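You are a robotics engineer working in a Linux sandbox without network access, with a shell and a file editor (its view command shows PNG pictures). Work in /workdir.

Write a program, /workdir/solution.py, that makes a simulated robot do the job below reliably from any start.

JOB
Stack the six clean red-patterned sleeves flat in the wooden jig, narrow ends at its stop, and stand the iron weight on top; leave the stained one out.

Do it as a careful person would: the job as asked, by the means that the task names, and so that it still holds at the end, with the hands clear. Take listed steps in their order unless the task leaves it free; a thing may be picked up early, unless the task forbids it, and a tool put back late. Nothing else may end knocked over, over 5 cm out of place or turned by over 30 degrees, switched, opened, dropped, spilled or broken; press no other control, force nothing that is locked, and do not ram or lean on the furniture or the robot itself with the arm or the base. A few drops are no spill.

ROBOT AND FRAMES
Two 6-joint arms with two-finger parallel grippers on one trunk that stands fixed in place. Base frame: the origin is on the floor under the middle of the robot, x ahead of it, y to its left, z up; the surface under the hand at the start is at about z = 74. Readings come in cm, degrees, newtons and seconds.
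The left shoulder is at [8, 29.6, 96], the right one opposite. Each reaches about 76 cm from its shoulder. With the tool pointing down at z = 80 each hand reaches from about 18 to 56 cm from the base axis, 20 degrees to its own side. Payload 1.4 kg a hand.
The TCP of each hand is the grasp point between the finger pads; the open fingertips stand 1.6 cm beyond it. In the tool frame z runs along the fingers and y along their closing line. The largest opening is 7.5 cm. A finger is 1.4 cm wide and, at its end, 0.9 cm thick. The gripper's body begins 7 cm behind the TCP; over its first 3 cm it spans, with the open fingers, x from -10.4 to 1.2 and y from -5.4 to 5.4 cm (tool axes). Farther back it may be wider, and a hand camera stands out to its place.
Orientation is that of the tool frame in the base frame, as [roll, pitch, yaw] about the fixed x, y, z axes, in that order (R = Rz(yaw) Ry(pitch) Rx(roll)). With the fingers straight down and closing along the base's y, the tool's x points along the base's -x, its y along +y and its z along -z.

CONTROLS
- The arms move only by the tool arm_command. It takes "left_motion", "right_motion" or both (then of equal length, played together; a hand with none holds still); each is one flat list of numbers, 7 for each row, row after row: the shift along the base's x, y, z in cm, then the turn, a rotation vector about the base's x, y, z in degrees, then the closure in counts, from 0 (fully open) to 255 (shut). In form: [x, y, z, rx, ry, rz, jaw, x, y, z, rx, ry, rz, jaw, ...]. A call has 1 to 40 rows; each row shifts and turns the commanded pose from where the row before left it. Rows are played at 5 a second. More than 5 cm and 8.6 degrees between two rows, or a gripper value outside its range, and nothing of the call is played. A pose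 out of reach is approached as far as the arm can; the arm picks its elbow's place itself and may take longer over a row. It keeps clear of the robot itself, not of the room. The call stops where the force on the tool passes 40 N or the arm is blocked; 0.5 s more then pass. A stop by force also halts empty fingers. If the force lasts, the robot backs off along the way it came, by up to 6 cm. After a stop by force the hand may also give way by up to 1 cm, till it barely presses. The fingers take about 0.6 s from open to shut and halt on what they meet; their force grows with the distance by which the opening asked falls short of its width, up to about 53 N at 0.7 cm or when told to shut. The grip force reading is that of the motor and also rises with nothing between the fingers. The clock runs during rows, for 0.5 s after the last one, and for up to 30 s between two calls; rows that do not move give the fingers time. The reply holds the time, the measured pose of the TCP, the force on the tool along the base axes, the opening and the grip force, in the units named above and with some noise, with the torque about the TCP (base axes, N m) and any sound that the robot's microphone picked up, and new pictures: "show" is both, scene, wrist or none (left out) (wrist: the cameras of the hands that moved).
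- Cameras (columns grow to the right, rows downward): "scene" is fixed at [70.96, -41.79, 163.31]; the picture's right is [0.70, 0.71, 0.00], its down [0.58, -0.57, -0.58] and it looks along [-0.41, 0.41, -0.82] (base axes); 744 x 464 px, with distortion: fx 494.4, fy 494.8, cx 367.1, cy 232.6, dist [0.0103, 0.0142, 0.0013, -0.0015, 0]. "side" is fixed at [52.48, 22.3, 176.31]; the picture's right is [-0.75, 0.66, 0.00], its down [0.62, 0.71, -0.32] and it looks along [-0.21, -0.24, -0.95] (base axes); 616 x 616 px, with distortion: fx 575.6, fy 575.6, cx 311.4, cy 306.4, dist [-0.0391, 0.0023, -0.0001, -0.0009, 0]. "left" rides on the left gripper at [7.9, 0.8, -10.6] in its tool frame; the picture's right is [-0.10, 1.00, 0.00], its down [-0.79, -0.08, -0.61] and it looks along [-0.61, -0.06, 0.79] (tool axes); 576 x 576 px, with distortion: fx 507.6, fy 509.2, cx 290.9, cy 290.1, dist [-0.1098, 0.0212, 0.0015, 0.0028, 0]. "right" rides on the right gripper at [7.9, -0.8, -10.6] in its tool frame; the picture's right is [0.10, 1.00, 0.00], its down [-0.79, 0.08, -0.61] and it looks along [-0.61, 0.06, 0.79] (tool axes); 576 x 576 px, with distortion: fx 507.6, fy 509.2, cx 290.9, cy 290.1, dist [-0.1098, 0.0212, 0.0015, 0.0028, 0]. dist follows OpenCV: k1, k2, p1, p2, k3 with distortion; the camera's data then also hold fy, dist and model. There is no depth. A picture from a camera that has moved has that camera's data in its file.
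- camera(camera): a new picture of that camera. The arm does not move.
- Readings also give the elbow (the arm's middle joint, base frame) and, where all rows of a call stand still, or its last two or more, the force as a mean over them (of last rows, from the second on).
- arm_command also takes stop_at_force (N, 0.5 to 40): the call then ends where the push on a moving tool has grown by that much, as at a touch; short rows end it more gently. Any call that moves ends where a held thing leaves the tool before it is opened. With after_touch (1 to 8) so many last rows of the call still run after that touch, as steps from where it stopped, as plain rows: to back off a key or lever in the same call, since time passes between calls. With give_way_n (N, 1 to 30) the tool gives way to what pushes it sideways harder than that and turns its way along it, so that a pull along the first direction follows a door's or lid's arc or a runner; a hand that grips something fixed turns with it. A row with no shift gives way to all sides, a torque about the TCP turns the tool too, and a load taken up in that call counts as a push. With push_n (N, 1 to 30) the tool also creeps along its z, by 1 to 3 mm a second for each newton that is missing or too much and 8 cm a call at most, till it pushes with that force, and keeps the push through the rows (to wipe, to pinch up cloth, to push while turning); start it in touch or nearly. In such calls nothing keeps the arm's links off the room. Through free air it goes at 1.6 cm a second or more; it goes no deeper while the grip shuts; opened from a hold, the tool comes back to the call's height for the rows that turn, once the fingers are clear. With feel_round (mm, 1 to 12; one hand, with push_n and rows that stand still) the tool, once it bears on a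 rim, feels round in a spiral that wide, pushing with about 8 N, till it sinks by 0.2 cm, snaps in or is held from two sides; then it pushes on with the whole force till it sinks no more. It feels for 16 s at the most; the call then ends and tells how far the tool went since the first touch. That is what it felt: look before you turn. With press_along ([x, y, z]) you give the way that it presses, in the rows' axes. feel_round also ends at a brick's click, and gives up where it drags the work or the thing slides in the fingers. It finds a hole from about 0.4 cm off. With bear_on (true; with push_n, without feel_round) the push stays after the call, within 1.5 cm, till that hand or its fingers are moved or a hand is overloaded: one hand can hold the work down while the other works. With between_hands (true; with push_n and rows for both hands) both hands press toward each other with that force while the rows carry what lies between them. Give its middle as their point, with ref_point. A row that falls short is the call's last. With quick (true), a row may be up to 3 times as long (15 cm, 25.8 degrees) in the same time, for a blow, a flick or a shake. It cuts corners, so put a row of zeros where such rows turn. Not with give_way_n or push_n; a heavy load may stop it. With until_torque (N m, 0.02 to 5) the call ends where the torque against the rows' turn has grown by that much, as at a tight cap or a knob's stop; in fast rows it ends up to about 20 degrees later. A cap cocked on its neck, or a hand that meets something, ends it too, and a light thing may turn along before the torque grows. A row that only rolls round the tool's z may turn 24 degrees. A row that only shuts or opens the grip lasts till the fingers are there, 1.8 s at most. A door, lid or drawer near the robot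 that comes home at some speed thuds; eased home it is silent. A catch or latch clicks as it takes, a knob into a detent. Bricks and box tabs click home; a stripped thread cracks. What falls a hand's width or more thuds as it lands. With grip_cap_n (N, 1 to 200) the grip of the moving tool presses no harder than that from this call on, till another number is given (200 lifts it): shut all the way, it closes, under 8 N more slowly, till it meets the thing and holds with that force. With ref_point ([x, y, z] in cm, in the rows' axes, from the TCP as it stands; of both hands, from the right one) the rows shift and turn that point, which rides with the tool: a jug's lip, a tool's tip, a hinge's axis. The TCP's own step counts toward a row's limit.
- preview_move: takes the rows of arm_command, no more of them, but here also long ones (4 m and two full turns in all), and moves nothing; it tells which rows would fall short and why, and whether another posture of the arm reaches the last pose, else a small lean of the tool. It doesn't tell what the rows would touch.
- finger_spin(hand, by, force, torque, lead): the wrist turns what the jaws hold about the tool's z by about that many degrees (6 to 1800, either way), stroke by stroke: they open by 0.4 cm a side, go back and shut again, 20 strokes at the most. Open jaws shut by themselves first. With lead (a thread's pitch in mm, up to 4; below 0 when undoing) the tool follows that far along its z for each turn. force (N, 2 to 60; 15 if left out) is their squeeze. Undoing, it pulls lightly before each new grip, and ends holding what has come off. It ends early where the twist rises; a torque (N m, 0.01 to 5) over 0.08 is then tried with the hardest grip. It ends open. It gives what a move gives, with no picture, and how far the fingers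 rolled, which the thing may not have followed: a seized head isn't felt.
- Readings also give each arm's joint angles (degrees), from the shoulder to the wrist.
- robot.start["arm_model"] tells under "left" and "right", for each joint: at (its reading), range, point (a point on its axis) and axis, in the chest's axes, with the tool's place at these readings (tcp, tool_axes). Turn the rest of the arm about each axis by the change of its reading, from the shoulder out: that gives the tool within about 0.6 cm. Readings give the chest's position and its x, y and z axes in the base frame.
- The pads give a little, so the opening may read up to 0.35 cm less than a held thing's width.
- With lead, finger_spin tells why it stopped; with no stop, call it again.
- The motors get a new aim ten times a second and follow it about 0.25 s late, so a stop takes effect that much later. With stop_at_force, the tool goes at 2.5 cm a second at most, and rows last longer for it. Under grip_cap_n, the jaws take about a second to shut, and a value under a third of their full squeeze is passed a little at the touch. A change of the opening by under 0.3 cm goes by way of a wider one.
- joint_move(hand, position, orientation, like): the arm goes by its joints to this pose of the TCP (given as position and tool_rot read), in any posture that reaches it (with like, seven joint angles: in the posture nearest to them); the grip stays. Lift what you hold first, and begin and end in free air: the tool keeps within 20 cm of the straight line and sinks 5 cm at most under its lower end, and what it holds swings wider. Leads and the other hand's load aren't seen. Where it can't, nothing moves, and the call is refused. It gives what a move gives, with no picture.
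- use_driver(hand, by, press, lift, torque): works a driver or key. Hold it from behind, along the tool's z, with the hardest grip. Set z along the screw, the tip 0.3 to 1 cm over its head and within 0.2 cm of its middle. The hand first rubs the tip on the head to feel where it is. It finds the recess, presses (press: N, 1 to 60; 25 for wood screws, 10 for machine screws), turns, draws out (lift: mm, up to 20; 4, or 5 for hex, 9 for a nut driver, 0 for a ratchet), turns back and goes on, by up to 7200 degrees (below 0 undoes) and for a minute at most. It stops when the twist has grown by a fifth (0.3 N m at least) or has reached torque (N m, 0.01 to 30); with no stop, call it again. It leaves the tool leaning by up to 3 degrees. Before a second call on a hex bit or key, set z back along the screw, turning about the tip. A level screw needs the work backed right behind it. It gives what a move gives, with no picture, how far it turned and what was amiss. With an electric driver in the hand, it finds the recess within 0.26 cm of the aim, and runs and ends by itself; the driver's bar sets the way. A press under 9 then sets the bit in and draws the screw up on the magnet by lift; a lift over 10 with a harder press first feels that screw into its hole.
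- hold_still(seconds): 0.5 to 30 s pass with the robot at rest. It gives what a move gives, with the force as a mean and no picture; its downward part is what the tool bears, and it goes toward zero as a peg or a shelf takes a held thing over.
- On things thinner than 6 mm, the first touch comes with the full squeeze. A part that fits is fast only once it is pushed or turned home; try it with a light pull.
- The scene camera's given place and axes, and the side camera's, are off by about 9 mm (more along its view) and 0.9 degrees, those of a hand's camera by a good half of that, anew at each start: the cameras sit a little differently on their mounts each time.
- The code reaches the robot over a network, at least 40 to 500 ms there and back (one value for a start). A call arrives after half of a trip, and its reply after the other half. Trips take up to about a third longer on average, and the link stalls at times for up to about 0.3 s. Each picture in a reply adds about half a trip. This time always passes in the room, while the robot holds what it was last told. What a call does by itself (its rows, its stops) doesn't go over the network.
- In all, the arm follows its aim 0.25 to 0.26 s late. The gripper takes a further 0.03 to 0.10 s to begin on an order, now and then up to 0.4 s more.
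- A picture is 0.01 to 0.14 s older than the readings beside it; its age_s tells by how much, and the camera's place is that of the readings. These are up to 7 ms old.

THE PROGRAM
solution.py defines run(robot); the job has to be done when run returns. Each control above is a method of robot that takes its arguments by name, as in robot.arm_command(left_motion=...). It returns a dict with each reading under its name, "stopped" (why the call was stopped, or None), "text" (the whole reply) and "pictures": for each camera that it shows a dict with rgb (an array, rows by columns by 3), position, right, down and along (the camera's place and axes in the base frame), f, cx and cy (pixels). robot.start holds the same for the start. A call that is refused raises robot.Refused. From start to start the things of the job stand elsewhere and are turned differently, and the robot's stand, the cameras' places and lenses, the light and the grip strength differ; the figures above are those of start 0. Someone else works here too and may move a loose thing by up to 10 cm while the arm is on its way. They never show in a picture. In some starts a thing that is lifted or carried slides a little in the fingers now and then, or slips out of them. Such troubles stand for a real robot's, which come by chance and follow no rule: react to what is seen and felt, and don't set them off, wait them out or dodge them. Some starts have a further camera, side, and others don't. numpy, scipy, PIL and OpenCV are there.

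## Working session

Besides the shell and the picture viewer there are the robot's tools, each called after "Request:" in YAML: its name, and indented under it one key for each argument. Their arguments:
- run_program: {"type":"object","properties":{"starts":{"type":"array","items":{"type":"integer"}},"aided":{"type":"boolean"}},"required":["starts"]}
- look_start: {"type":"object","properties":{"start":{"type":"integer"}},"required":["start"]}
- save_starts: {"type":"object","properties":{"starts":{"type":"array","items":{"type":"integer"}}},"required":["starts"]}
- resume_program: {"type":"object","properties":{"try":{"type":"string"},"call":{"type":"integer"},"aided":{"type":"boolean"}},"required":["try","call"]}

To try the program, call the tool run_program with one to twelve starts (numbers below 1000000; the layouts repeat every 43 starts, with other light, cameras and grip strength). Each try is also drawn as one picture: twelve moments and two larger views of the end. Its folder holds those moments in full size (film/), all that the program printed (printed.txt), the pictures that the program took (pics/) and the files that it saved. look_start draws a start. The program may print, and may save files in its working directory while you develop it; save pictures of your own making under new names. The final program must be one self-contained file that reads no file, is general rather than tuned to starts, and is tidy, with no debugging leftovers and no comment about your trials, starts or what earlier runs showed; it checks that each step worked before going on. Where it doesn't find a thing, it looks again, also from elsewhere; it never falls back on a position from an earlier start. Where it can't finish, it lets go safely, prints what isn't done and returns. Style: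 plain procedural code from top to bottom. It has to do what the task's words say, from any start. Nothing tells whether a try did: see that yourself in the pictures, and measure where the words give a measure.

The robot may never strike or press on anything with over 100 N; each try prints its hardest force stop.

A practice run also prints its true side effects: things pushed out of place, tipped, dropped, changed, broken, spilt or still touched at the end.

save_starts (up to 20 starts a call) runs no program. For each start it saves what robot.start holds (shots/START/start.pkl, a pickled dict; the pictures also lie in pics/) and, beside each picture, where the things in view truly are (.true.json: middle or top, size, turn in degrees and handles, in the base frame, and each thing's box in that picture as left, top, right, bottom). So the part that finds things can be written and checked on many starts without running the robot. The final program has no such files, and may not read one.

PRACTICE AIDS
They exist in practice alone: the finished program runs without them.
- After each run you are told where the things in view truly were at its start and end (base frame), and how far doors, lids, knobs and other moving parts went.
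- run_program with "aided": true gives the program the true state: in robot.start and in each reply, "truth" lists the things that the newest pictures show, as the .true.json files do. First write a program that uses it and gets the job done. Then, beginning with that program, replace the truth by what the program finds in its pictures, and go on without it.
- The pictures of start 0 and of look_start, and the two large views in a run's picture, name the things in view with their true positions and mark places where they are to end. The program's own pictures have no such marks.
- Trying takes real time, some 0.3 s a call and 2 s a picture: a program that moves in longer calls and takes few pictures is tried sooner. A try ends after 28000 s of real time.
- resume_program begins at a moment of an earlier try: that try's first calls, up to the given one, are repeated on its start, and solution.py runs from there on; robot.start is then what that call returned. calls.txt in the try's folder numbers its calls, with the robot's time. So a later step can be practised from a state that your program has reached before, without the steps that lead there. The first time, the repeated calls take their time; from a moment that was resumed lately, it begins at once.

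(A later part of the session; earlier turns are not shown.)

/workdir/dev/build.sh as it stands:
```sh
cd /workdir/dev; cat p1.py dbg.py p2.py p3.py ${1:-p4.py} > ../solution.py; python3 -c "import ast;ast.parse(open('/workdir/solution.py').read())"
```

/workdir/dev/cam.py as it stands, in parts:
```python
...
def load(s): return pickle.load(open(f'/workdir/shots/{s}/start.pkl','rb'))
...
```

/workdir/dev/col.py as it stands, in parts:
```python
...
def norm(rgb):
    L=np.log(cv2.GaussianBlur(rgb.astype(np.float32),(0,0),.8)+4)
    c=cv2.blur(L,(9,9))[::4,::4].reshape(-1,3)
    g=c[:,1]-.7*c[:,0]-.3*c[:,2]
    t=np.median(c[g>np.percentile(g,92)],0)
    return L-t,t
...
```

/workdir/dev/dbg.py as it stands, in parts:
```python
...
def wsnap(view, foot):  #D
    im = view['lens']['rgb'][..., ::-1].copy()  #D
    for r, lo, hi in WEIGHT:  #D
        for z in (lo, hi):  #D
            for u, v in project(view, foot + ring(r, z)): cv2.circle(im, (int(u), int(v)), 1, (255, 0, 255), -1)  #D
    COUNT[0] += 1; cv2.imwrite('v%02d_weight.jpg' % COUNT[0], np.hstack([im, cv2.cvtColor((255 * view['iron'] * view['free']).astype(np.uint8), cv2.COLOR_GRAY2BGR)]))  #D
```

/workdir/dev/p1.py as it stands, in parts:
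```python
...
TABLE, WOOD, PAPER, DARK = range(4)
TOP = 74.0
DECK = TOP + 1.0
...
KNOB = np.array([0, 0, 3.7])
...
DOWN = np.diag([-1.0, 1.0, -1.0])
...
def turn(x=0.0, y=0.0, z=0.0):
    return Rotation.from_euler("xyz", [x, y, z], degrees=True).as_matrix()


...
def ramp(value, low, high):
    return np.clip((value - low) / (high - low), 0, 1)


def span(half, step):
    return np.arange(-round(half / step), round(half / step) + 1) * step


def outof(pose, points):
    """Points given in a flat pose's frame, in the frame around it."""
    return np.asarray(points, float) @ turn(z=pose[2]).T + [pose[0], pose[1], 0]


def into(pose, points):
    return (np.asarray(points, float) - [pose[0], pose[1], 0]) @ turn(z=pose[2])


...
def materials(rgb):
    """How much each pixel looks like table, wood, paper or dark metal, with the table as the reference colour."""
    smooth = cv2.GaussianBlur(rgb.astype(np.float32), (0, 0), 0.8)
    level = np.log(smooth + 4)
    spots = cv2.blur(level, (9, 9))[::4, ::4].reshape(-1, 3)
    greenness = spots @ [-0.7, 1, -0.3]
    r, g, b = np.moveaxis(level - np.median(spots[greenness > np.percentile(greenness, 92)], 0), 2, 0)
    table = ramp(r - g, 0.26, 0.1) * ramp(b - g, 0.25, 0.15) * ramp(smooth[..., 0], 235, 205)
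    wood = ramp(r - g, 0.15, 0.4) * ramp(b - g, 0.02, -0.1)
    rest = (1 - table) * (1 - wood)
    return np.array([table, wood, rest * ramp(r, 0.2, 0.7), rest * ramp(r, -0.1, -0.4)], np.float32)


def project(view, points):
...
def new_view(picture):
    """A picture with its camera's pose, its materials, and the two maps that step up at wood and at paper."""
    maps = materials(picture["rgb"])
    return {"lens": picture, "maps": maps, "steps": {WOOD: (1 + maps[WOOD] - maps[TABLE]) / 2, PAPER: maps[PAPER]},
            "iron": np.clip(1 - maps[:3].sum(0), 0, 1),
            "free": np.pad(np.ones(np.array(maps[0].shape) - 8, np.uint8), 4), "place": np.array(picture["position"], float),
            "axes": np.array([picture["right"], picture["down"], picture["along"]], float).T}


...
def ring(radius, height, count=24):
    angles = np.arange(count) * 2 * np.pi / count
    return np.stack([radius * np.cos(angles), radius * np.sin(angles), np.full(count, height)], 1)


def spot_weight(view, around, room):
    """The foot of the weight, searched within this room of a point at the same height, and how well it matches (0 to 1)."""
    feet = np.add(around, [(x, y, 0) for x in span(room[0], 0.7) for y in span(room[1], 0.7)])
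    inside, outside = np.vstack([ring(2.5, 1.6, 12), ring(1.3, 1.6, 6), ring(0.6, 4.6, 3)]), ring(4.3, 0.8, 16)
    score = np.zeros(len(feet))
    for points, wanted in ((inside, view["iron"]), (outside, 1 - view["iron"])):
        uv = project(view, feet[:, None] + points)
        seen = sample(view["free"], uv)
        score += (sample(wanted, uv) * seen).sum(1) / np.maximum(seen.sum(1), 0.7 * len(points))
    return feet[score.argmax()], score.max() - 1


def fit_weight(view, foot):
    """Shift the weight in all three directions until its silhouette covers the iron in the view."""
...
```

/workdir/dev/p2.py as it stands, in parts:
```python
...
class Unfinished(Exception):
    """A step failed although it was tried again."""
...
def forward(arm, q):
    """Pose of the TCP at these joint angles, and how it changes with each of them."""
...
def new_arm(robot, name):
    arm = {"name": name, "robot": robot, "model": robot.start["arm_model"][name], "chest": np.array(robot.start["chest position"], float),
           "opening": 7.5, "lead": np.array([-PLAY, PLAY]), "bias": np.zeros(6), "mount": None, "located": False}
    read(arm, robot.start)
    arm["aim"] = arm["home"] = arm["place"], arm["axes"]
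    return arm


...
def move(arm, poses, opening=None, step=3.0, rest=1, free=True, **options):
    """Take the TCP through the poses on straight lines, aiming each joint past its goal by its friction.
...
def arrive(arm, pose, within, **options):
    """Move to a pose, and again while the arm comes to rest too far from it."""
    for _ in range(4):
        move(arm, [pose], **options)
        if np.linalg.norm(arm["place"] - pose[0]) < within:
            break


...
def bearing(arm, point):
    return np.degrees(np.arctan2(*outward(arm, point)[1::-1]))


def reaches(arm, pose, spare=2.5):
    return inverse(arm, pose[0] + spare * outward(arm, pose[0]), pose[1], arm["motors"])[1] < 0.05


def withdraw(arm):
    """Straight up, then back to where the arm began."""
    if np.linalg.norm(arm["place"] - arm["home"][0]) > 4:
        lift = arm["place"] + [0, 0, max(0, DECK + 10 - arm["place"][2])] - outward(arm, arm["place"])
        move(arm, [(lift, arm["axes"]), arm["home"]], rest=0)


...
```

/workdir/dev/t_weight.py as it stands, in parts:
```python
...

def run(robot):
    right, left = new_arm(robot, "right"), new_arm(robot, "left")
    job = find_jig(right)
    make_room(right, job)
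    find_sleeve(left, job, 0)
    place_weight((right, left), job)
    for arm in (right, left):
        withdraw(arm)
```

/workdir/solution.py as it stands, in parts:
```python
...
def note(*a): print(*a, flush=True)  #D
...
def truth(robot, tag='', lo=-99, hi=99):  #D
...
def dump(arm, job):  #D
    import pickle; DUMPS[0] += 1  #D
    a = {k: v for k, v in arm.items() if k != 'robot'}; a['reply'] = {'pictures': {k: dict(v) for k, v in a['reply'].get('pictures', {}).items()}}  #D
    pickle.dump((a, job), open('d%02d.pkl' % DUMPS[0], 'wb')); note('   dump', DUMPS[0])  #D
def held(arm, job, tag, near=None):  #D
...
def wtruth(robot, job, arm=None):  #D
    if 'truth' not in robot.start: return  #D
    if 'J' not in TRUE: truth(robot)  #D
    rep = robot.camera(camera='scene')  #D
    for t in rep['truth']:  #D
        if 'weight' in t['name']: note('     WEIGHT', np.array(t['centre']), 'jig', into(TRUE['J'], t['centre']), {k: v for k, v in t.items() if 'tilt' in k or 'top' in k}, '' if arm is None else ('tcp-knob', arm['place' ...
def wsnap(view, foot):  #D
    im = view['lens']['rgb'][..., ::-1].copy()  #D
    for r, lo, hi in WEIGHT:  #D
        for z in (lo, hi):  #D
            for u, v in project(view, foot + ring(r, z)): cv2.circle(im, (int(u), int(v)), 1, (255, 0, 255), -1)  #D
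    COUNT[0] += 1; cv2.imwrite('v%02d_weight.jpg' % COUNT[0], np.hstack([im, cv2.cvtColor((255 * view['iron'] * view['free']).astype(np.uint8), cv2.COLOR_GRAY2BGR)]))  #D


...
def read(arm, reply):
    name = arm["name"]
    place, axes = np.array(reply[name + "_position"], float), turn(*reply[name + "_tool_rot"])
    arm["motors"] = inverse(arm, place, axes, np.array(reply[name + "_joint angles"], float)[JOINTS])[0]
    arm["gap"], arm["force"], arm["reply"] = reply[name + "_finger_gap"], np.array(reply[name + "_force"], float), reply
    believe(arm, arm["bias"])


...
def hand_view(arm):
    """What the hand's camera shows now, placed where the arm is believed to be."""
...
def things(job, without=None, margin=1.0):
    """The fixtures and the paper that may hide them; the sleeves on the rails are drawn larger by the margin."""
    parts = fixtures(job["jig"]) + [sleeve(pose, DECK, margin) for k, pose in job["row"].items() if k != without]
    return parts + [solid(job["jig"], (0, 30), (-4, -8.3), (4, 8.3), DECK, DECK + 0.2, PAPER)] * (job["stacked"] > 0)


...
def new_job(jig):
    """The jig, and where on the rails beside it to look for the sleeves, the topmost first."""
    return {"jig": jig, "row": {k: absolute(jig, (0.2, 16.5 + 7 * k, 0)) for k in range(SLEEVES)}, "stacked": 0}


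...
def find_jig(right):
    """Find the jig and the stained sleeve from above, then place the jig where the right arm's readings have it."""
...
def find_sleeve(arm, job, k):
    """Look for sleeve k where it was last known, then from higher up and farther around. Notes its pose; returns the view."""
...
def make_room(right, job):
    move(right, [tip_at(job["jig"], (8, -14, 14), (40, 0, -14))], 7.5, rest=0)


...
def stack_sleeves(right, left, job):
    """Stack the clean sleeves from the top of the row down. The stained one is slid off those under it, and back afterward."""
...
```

View /workdir/dev/a.png

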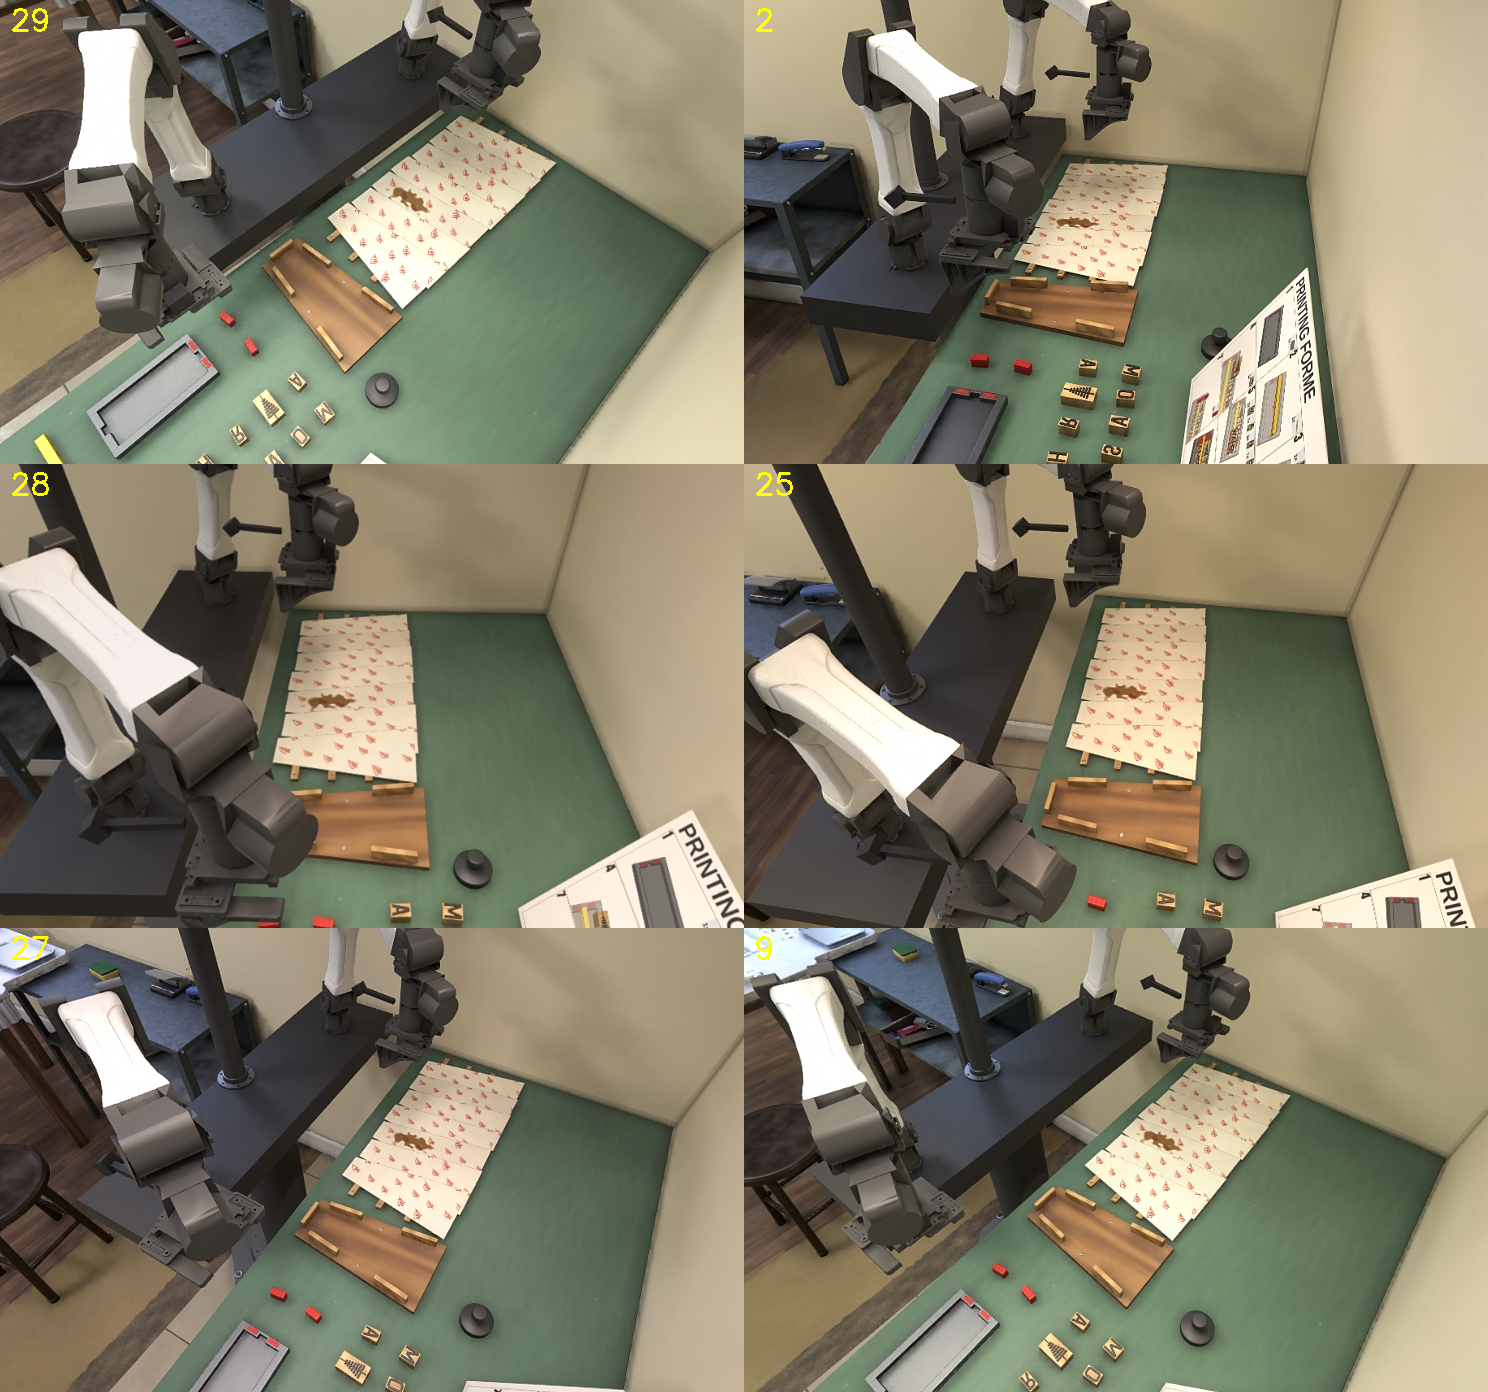

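```bash
cd /workdir && python3 - <<'EOF'
import pickle,numpy as np,json,glob
np.set_printoptions(precision=0,suppress=True)
for s in range(30):
    st=pickle.load(open('shots/%d/start.pkl'%s,'rb'))
    t=json.load(open(glob.glob('/workdir/shots/%d/pics/*scene.true.json'%s)[0]))
    t=t if isinstance(t,list) else t.get('things',t)
    sl=min([x for x in t if 'sleeve' in x['name']],key=lambda x:x['centre'][1])
    g=np.array([sl['centre'][0]+0.5,sl['centre'][1]-16.5,77]);c=np.array(st['pictures']['scene']['position'])
    lf=[x for x in t if 'leaflet' in x['name']]
    print(s,'cam',c,'side' if 'side' in st['pictures'] else '    ','R',np.array(st['right_position']),'L',np.array(st['left_position']),'goal',g,'sight at z100/120',(g+(c-g)*(100-77)/(c[2]-77))[:2],(g+(c-g)*(120-77)/(c[2]-77))[:2],[(np.array(x['centre'])-g,x['size']) for x in lf])
EOF
```

```text
0 cam [ 71. -42. 163.] side R [ 29. -42.  96.] L [ 32.  24. 100.] goal [ 39. -20.  77.] sight at z100/120 [ 47. -26.] [ 55. -31.] []
1 cam [ 70. -57. 158.] side R [ 28. -43.  96.] L [30. 15. 97.] goal [ 44. -20.  77.] sight at z100/120 [ 51. -30.] [ 58. -39.] []
2 cam [  63. -115.  154.] side R [ 26. -46.  98.] L [30. 14. 97.] goal [ 34. -25.  77.] sight at z100/120 [ 43. -52.] [ 50. -75.] []
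3 cam [ 62. -48. 159.] side R [ 31. -38.  97.] L [32. 31. 97.] goal [ 34. -15.  77.] sight at z100/120 [ 42. -24.] [ 49. -32.] []
4 cam [ 69. -38. 166.] side R [ 31. -37.  96.] L [32. 29. 97.] goal [ 39. -10.  77.] sight at z100/120 [ 47. -17.] [ 54. -24.] []
5 cam [  64. -107.  165.] side R [ 27. -45.  96.] L [35. 18. 97.] goal [ 44. -25.  77.] sight at z100/120 [ 49. -46.] [ 54. -65.] []
6 cam [ 64. -60. 157.] side R [ 28. -43.  96.] L [ 32.  23. 100.] goal [ 39. -20.  77.] sight at z100/120 [ 46. -31.] [ 53. -41.] []
7 cam [ 60. -61. 157.] side R [ 28. -43.  96.] L [32. 23. 97.] goal [ 44. -20.  77.] sight at z100/120 [ 48. -31.] [ 52. -42.] []
8 cam [ 57. -76. 139.] side R [ 29. -43.  96.] L [35. 27. 97.] goal [ 34. -20.  77.] sight at z100/120 [ 42. -41.] [ 50. -59.] []
9 cam [ 78. -51. 159.] side R [ 29. -42.  98.] L [35. 23. 97.] goal [ 44. -15.  77.] sight at z100/120 [ 53. -25.] [ 62. -34.] []
10 cam [ 68. -56. 161.] side R [ 27. -45.  96.] L [30. 14. 97.] goal [ 44. -25.  77.] sight at z100/120 [ 50. -33.] [ 56. -41.] []
11 cam [ 61. -74. 143.] side R [ 29. -43.  96.] L [36. 23. 97.] goal [ 44. -20.  77.] sight at z100/120 [ 50. -39.] [ 55. -55.] []
12 cam [ 64. -57. 159.] side R [ 27. -45.  99.] L [35. 19. 97.] goal [ 34. -25.  77.] sight at z100/120 [ 42. -34.] [ 50. -42.] []
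13 cam [ 78. -94. 162.] side R [ 31. -38.  96.] L [26. 30. 96.] goal [ 44. -10.  77.] sight at z100/120 [ 53. -32.] [ 61. -52.] []
14 cam [ 70. -84. 180.] side R [ 30. -40.  96.] L [29. 27. 99.] goal [ 39. -15.  77.] sight at z100/120 [ 46. -30.] [ 52. -44.] []
15 cam [ 65. -45. 161.] side R [ 31. -37.  96.] L [ 30.  26. 103.] goal [ 34. -10.  77.] sight at z100/120 [ 42. -19.] [ 50. -28.] []
16 cam [ 62. -52. 160.] side R [ 29. -43.  96.] L [32. 24. 97.] goal [ 34. -20.  77.] sight at z100/120 [ 42. -29.] [ 48. -37.] []
17 cam [ 75. -54. 159.] side R [ 27. -45. 102.] L [ 30.  15. 103.] goal [ 44. -25.  77.] sight at z100/120 [ 53. -33.] [ 60. -40.] []
18 cam [ 80. -62. 153.] side R [ 27. -45.  96.] L [ 29.  16. 101.] goal [ 44. -25.  77.] sight at z100/120 [ 55. -36.] [ 64. -46.] []
19 cam [ 68. -55. 161.] side R [ 27. -45.  96.] L [ 25.  10. 102.] goal [ 39. -25.  77.] sight at z100/120 [ 47. -33.] [ 54. -40.] []
20 cam [ 72. -53. 154.] side R [ 29. -43. 102.] L [ 31.  24. 101.] goal [ 34. -20.  77.] sight at z100/120 [ 45. -30.] [ 55. -38.] []
21 cam [ 69. -77. 192.] side R [ 27. -46.  96.] L [30. 15. 97.] goal [ 39. -25.  77.] sight at z100/120 [ 45. -35.] [ 50. -44.] []
22 cam [ 58. -59. 152.] side R [ 31. -37.  99.] L [ 27.  29. 103.] goal [ 39. -10.  77.] sight at z100/120 [ 45. -25.] [ 50. -38.] []
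23 cam [ 63. -62. 158.] side R [ 27. -46.  99.] L [35. 19. 97.] goal [ 44. -25.  77.] sight at z100/120 [ 49. -35.] [ 54. -44.] []
24 cam [ 44. -79. 146.] side R [ 27. -46.  96.] L [30. 14. 99.] goal [ 39. -25.  77.] sight at z100/120 [ 41. -43.] [ 42. -58.] []
25 cam [ 49. -61. 158.] side R [ 29. -42.  96.] L [ 29.  17. 103.] goal [ 44. -15.  77.] sight at z100/120 [ 45. -28.] [ 46. -39.] []
26 cam [ 61. -95. 173.] side R [ 28. -44. 101.] L [ 30.  16. 102.] goal [ 44. -20.  77.] sight at z100/120 [ 48. -38.] [ 52. -53.] []
27 cam [ 67. -60. 158.] side R [ 28. -44. 102.] L [30. 14. 97.] goal [ 44. -20.  77.] sight at z100/120 [ 50. -31.] [ 56. -41.] []
28 cam [ 44. -76. 151.] side R [ 26. -47.  96.] L [ 26.   8. 101.] goal [ 39. -25.  77.] sight at z100/120 [ 40. -41.] [ 42. -55.] []
29 cam [ 68. -49. 164.] side R [ 26. -46.  99.] L [ 30.  15. 102.] goal [ 34. -25.  77.] sight at z100/120 [ 43. -31.] [ 51. -37.] []
```

```bash
cd /workdir && python3 - <<'EOF'
p='dev/p1.py'; s=open(p).read()
s=s.replace('''    rest = (1 - table) * (1 - wood)
    return np.array([table, wood, rest * ramp(r, 0.2, 0.7), rest * ramp(r, -0.1, -0.4)], np.float32)''','''    rest = (1 - table) * (1 - wood)
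    paper = rest * ramp(r, 0.2, 0.7)
    return np.array([table, wood, paper, np.maximum(rest - paper, ramp(g, -0.65, -1.0))], np.float32)''')
s=s.replace('''            "iron": np.clip(1 - maps[:3].sum(0), 0, 1),\n''','')
s=s.replace('view["iron"]','view["maps"][DARK]')
open(p,'w').write(s)
d=open('dev/dbg.py').read().replace("view['iron']","view['maps'][DARK]");open('dev/dbg.py','w').write(d)
EOF
grep -n "DARK" dev/p[1-4].py | cut -c1-150; sh dev/build.sh t_weight.py; cat > dev/wt2.py <<'EOF'
import sys,glob,pickle,json,numpy as np,cv2
sys.path.insert(0,'/workdir')
import solution as S
ims=[]
for f in ['033_start13/d34','033_start13/d35','036_start5/d04','036_start5/d05','036_start3/d04','036_start3/d05','036_start29/d04','036_start29/d05','036_start11/d04']:
    arm,job=pickle.load(open('/workdir/runs/%s.pkl'%f,'rb'))
    v=S.hand_view(arm);foot,m=S.spot_weight(v,job['knob']-S.KNOB,(7,7));foot=S.fit_weight(v,foot)
    print(f,round(m,2),foot+S.KNOB,foot+S.KNOB-job['knob'])
    im=v['lens']['rgb'][...,::-1].copy()
    for r,lo,hi in S.WEIGHT:
        for z in (lo,hi):
            for u,w in S.project(v,foot+S.ring(r,z)): cv2.circle(im,(int(u),int(w)),1,(255,0,255),-1)
    u=int(S.project(v,foot)[0]);u=min(max(u,150),426)
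    ims.append(np.hstack([im[:320,u-150:u+150],cv2.cvtColor((255*v['maps'][S.DARK]*v['free']).astype(np.uint8),cv2.COLOR_GRAY2BGR)[:320,u-150:u+150]]))
cv2.imwrite('/workdir/dev/a.png',np.vstack([np.hstack(ims[i:i+3]) for i in (0,3,6)]))
for s in range(30):
    st=pickle.load(open('/workdir/shots/%d/start.pkl'%s,'rb'))
    t=json.load(open(glob.glob('/workdir/shots/%d/pics/*scene.true.json'%s)[0]))
    t=t if isinstance(t,list) else t.get('things',t)
    w=[x for x in t if 'weight' in x['name']][0]
    sl=min([x for x in t if 'sleeve' in x['name']],key=lambda x:x['centre'][1])
    v=S.new_view(st['pictures']['scene']);foot,m=S.spot_weight(v,(58,-5,74),(28,45))
    f2,m2=S.spot_weight(v,(sl['centre'][0]+0.5,sl['centre'][1]-16.5,75.7),(12,6))
    print(s,(foot-w['centre'])[:2],round(m,2),'injig',round(m2,2),end=' | ')
EOF
python3 dev/wt2.py
```

```text
dev/p1.py:11:TABLE, WOOD, PAPER, DARK = range(4)
dev/p1.py:248:    view["steps"] = {DARK: -np.exp(-dark)}
dev/p1.py:258:    edges = {"normals": unit(pixels(np.zeros(3), 0.02) - uv)[:, ::-1] * [-1, 1] * side, "kinds": np.full(len(uv), DARK)}
dev/p1.py:289:    for points, wanted in ((inside, view["maps"][DARK]), (outside, 1 - view["maps"][DARK])):
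dev/p1.py:298:    gain = (2 * view["maps"][DARK] - 1) * view["free"]
033_start13/d34 0.91 [64.77  9.05 77.22] [ 0.08 -0.11 -0.48]
033_start13/d35 0.69 [64.25  8.89 77.58] [-1.03  0.11  0.57]
036_start5/d04 0.74 [ 73.84 -16.6   78.77] [0.57 2.5  1.07]
036_start5/d05 0.75 [ 73.36 -15.98  78.53] [-1.49  0.33 -0.13]
036_start3/d04 0.87 [51.86  4.14 77.06] [ 0.44 -1.98 -0.64]
036_start3/d05 0.86 [51.88  3.97 77.56] [-0.53  0.31  1.05]
036_start29/d04 0.96 [ 56.09 -29.04  76.82] [ 0.98  0.06 -0.88]
036_start29/d05 0.83 [ 55.96 -28.68  77.23] [-0.82  0.35  1.17]
036_start11/d04 0.7 [70.9  -6.84 77.4 ] [ 1.04  2.45 -0.3 ]
0 [ 1.1 -1.3] 0.78 injig 0.19 | 1 [-0.1 -1.1] 0.83 injig 0.12 | 2 [-0.5  3.9] 0.55 injig 0.33 | 3 [1.3 0.8] 0.83 injig 0.13 | 4 [-1.  -1.1] 0.78 injig 0.24 | 5 [ 2.5 -2.3] 0.8 injig 0.12 | 6 [ 1.1 -1.2] 0.85 injig 0.13 | 7 [-2.7  0.7] 0.88 injig 0.08 | 8 [-0.5 -2.1] 0.81 injig 0.43 | 9 [ 0.6 -0.9] 0.85 injig 0.18 | 10 [-1.  -0.1] 0.9 injig 0.21 | 11 [-0.2 -2.5] 0.84 injig 0.13 | 12 [1.1 0.5] 0.86 injig 0.14 | 13 [-1.   2.1] 0.8 injig 0.09 | 14 [ 0.5 -0.3] 0.85 injig 0.39 | 15 [-2.8  0.4] 0.8 injig 0.11 | 16 [-1.4  1.6] 0.82 injig 0.13 | 17 [-0.6 -0.9] 0.83 injig 0.15 | 18 [0.7 1.1] 0.86 injig 0.18 | 19 [-0.9 -0.7] 0.85 injig 0.2 | 20 [1.7 0.1] 0.85 injig 0.12 | 21 [0.8 1.7] 0.83 injig 0.39 | 22 [ 0.7 -2.1] 0.8 injig 0.32 | 23 [-0.7  1.3] 0.87 injig 0.09 | 24 [-0.4 -2.3] 0.86 injig 0.49 | 25 [-0.7 -0.8] 0.86 injig 0.14 | 26 [-2.3  0.3] 0.88 injig 0.15 | 27 [ 0.  -0.2] 0.87 injig 0.11 | 28 [-1.  -0.7] 0.88 injig 0.38 | 29 [-1.  -1.9] 0.73 injig 0.14 | 
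```

View /workdir/dev/a.png

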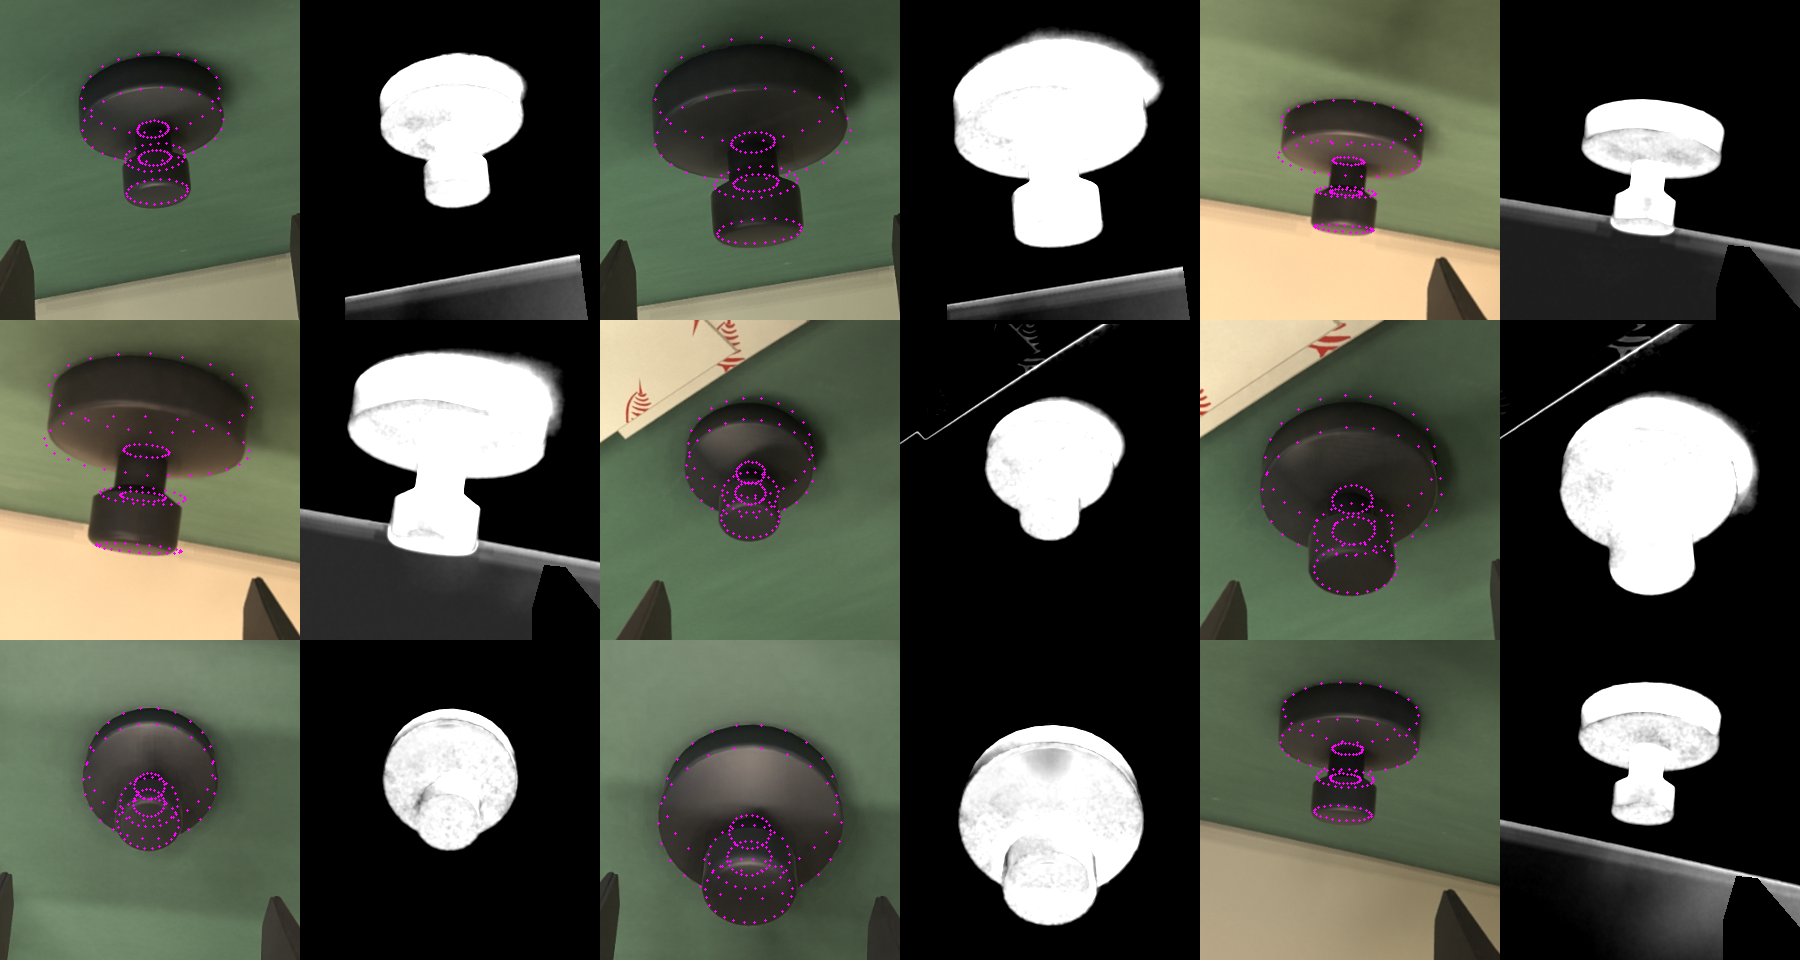

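```bash
cd /workdir && cat > dev/p4.py <<'EOF'


# ---------------------------------------------------------------- weight

def camera_clear(job, place, axes):
    camera = place + axes @ [7.9, 0, -10.6]
    gaps = [np.hypot(max(0, -cv2.pointPolygonTest(part["corners"][:, :2].astype(np.float32), tuple(camera[:2]), True)), max(0, camera[2] - part["high"]))
            for part in things(job, margin=0)]
    return min(gaps + [camera[2] - TOP]) > 2.8 and (camera[0] > 22 or camera[2] > 90)


def stance(arm, job, foot, lean, spare):
    """Tool axes with this lean in which the arm can hold the standing weight with its camera clear of everything, or None."""
    knob = foot + KNOB
    for swing in (0, 12, -12, 24, -24, 36, -36, 50, -50):
        axes = turn(z=bearing(arm, knob) + swing) @ turn(y=-lean) @ DOWN
        if all(camera_clear(job, knob - back * axes[:, 2], axes) for back in (0, 2, 4)) and reaches(arm, (knob + [0, 0, 2], axes), spare):
            return axes
    return None


def plan_weight(arms, job, foot, goal):
    """The arm that can carry the weight most upright, and its tool axes for taking it and for setting it down."""
    for spare, lean, arm in itertools.product((3, 2, 1, 0), (15, 25, 33, 40, 45, 50, 54, 57), arms):
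        taking, setting = stance(arm, job, foot, lean, spare), stance(arm, job, goal, lean, spare)
        if taking is not None and setting is not None:
            note('   plan', arm['name'], lean, spare, foot, np.degrees(np.arctan2([taking[1, 2], setting[1, 2]], [taking[0, 2], setting[0, 2]])))  #D
            return arm, taking, setting
    raise Unfinished("the weight is out of reach")


def find_weight(arms, job, goal):
    """Where the scene camera shows the weight's foot, and whether that is in the jig."""
    for arm in arms:
        withdraw(arm)
    view = new_view(arms[0]["robot"].camera(camera="scene")["pictures"]["scene"])
    foot, match = spot_weight(view, (58, -5, TOP), (28, 45))
    x, y, _ = into(job["jig"], foot + job["scene_shift"])
    in_jig = 0 < x < 27 and abs(y) < 8
    if in_jig:
        foot, match = spot_weight(view, (foot[0], foot[1], goal[2]), (3, 3), 0.3)
    note('   scene weight', foot + job["scene_shift"], match, in_jig, into(job['jig'], foot + job["scene_shift"])); wsnap(view, foot); wtruth(arms[0]['robot'], job)  #D
    return foot + job["scene_shift"], in_jig and match > 0.6


def see_weight(arm, foot, axes, back, room):
    """Look from this far back at the weight. Returns its foot, if it shows within this room of where it is expected."""
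    move(arm, [(foot + KNOB - back * axes[:, 2], axes)], step=2, rest=2, show="wrist")
    view = hand_view(arm)
    dump(arm, {'knob': foot + KNOB})  #D
    seen, match = spot_weight(view, foot, (room, room))
    note('   knob', seen - foot, round(match, 2), fit_weight(view, seen) - foot); wsnap(view, fit_weight(view, seen))  #D
    return fit_weight(view, seen) if match > 0.5 else None


def grip_knob(arm, knob, axes):
    """Shut the fingers on the knob; higher up if they meet the disc, deeper if they meet nothing. Tells whether they hold it."""
    move(arm, [(knob - 1.5 * axes[:, 2], axes)], step=1.2)
    for _ in range(3):
        arrive(arm, (knob, axes), 0.35, step=0.8)
        move(arm, [], 0, rest=5)
        wtruth(arm['robot'], None, arm)  #D
        if 2 < arm["gap"] < 3.2:
            return True
        knob = knob + ([0, 0, 0.8] if arm["gap"] > 2 else 0.8 * axes[:, 2])
        move(arm, [], 7.5, rest=4)
    return False


def carry(arm, knob, axes):
    """Lift the weight and bring its knob just above this place. Tells whether it is still held."""
    lifted = arm["place"] + [0, 0, 7], arm["axes"]
    for _ in range(3):
        if arm["gap"] > 1 and arm["place"][2] < lifted[0][2] - 1.5:
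            move(arm, [lifted], step=1.2)
    for height, step in ((6, 2), (4, 1), (2.5, 0.8), (1.2, 0.6)):
        if arm["gap"] > 1:
            wtruth(arm['robot'], None, arm)  #D
            move(arm, [(knob + [0, 0, height], axes)], step=step)
    wtruth(arm['robot'], None, arm)  #D
    return arm["gap"] > 1


def set_down(arm):
    """Sink by the shoulder alone until the weight stands, so that no other joint shoves it and the stack sideways."""
    q = arm["motors"] + arm["bias"]
    sink = np.array([0, 0.3 / -forward(arm, q)[2][2, 1], 0, 0, 0, 0])
    for k in range(2, 13):
        pose = forward(arm, q + k * sink)[:2]
        move(arm, [pose], free=False)
        if arm["place"][2] > pose[0][2] + 0.5:
            break
    wtruth(arm['robot'], None, arm)  #D


def let_go(arm, lead):
    """Give the arm back the lead that it had without a load, open and back off."""
    arm["lead"] = lead
    move(arm, [(arm["place"], arm["axes"])], free=False)
    move(arm, [], 6, rest=4)
    place, axes = arm["place"], arm["axes"]
    move(arm, [(place - 1.5 * axes[:, 2] + [0, 0, 1.5], axes), (place - 4 * axes[:, 2] + [0, 0, 5], axes)], step=1.2)


def place_weight(arms, job):
    """Move the weight until the scene camera shows it standing on the middle of the stack."""
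    goal = outof(job["jig"], (14.2, 0, DECK + 0.1 * job["stacked"] + 0.2))
    for attempt in range(7):
        rough, in_jig = find_weight(arms, job, goal)
        if in_jig and np.linalg.norm(rough - goal) < 1.8 + 0.3 * attempt:
            return
        arm, taking, setting = plan_weight(arms, job, rough, goal)
        move(arm, [(rough + KNOB - 10 * taking[:, 2] + [0, 0, 4], taking)], 7.5, rest=0)
        foot = see_weight(arm, rough, taking, 10, 9)
        if foot is not None:
            arm, taking, setting = plan_weight([arm], job, np.r_[foot[:2], rough[2]], goal)
            foot = see_weight(arm, foot, taking, 5, 2)
        if foot is None:
            continue
        hold = KNOB + [0, 0, 0.7 * taking[2, 2] ** 2]
        gripped, lead = grip_knob(arm, foot + hold, taking), arm["lead"]
        if gripped and carry(arm, goal + hold + in_jig * (foot - rough), setting):
            set_down(arm)
        let_go(arm, lead)
    raise Unfinished("the weight does not stand on the middle of the stack")


# ---------------------------------------------------------------- the job

def run(robot):
    right, left = new_arm(robot, "right"), new_arm(robot, "left")
    try:
        job = find_jig(right)
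        stack_sleeves(right, left, job)
        place_weight((right, left), job)
    except (Unfinished, robot.Refused) as reason:
        print("Not done:", reason)
    for arm in (right, left):
        withdraw(arm)
    truth(robot, 'end')  #D
EOF
python3 - <<'EOF'
p='/workdir/dev/p1.py'; s=open(p).read()
s=s.replace('def spot_weight(view, around, room):','def spot_weight(view, around, room, step=0.7):').replace('for x in span(room[0], 0.7) for y in span(room[1], 0.7)','for x in span(room[0], step) for y in span(room[1], step)')
open(p,'w').write(s)
p='/workdir/dev/p2.py'; s=open(p).read()
s=s.replace('''    arm["aim"] = arm["home"] = arm["place"], arm["axes"]\n''','''    arm["aim"], arm["home"] = (arm["place"], arm["axes"]), (arm["place"] - [3, 0, 0], arm["axes"])\n''')
open(p,'w').write(s)
s=open('/workdir/dev/p4.py').read()
i=s.index('def run(robot):')
open('/workdir/dev/t_weight.py','w').write(s[:i]+'''def run(robot):
    right, left = new_arm(robot, "right"), new_arm(robot, "left")
    job = find_jig(right)
    make_room(right, job)
    find_sleeve(left, job, 0)
    place_weight((right, left), job)
    for arm in (right, left):
        withdraw(arm)
''')
EOF
sh dev/build.sh t_weight.py; python3 - <<'EOF'
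import sys,pickle,numpy as np,time,json,glob
sys.path.insert(0,'/workdir')
import solution as S
class R: pass
for s in range(30):
    r=R();r.start=pickle.load(open('/workdir/shots/%d/start.pkl'%s,'rb'))
    arms=[S.new_arm(r,n) for n in ('right','left')]
    t=json.load(open(glob.glob('/workdir/shots/%d/pics/*scene.true.json'%s)[0]))
    t=t if isinstance(t,list) else t.get('things',t)
    w=[x for x in t if 'weight' in x['name']][0]
    sl=min([x for x in t if 'sleeve' in x['name']],key=lambda x:x['centre'][1])
    job=S.new_job(np.array([sl['centre'][0]-13.6,sl['centre'][1]-16.5,0]));job['row']={2:job['row'][2]};job['stacked']=6
    t0=time.time();print(s,[S.reaches(a,a['home'],0) for a in arms],end='')
    S.plan_weight(arms,job,np.r_[w['centre'][:2],74],S.outof(job['jig'],(14.2,0,75.8)))
    if time.time()-t0>3: print('   slow',time.time()-t0)
EOF
```

```text
0 [np.True_, np.True_]   plan right 25 3 [55.5 -6.5 74. ] [25.39 17.48]
1 [np.True_, np.True_]   plan right 33 3 [ 63.7 -15.8  74. ] [13.82 15.16]
2 [np.True_, np.True_]   plan right 33 3 [ 64.8 -29.9  74. ] [ 0.08 34.68]
3 [np.True_, np.True_]   plan left 25 3 [51.8  5.4 74. ] [-28.24 -57.93]
4 [np.True_, np.True_]   plan left 33 3 [58.3  2.4 74. ] [-27.83 -50.27]
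5 [np.True_, np.True_]   plan right 50 1 [ 73.  -17.4  74. ] [10.65  7.94]
   slow 7.0169997215271
6 [np.True_, np.True_]   plan right 33 3 [ 63.2 -19.2  74. ] [10.7  17.36]
7 [np.True_, np.True_]   plan right 40 3 [ 63.5 -12.7  74. ] [16.75 15.32]
8 [np.True_, np.True_]   plan right 33 3 [ 63.4 -16.2  74. ] [13.53 44.23]
9 [np.True_, np.True_]   plan right 50 3 [ 70.  -17.4  74. ] [-0.86 21.93]
10 [np.True_, np.True_]   plan right 33 3 [ 63.2 -21.   74. ] [8.93 8.07]
11 [np.True_, np.True_]   plan right 57 2 [70.1 -8.1 74. ] [-5.13 39.32]
   slow 5.400672197341919
12 [np.True_, np.True_]   plan right 25 3 [ 59.  -15.3  74. ] [15.49 34.69]
13 [np.True_, np.True_]   plan left 40 3 [64.6  9.7 74. ] [-19.1  -46.17]
14 [np.True_, np.True_]   plan right 50 3 [66.6 -4.7 74. ] [22.66 25.02]
15 [np.True_, np.True_]   plan right 25 3 [55.2 -6.8 74. ] [25.23 35.92]
16 [np.True_, np.True_]   plan right 15 3 [ 55.2 -15.7  74. ] [16.2  20.19]
17 [np.True_, np.True_]   plan right 33 3 [ 63.5 -16.   74. ] [13.67  8.07]
18 [np.True_, np.True_]   plan right 45 3 [ 69.2 -18.   74. ] [10.76  7.95]
19 [np.True_, np.True_]   plan right 40 3 [ 65.2 -14.1  74. ] [15.04  9.14]
20 [np.True_, np.True_]   plan right 25 3 [ 58.4 -16.3  74. ] [14.66 32.21]
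21 [np.True_, np.True_]   plan right 40 3 [ 65.6 -20.   74. ] [9.53 9.13]
22 [np.True_, np.True_]   plan left 33 3 [58.   3.4 74. ] [-27.09 -50.27]
23 [np.True_, np.True_]   plan right 33 3 [ 62.9 -21.   74. ] [8.99 7.94]
24 [np.True_, np.True_]   plan right 33 3 [ 64.7 -20.2  74. ] [9.46 9.26]
25 [np.True_, np.True_]   plan right 33 3 [ 63.6 -21.   74. ] [ 8.88 22.06]
26 [np.True_, np.True_]   plan right 33 3 [ 61.7 -17.9  74. ] [12.27 15.18]
27 [np.True_, np.True_]   plan right 45 3 [ 68.5 -23.   74. ] [ 6.39 15.17]
28 [np.True_, np.True_]   plan right 25 3 [ 59.7 -32.3  74. ] [-2.44  9.14]
29 [np.True_, np.True_]   plan right 15 3 [ 54.8 -29.7  74. ] [ 0.32 10.66]
```

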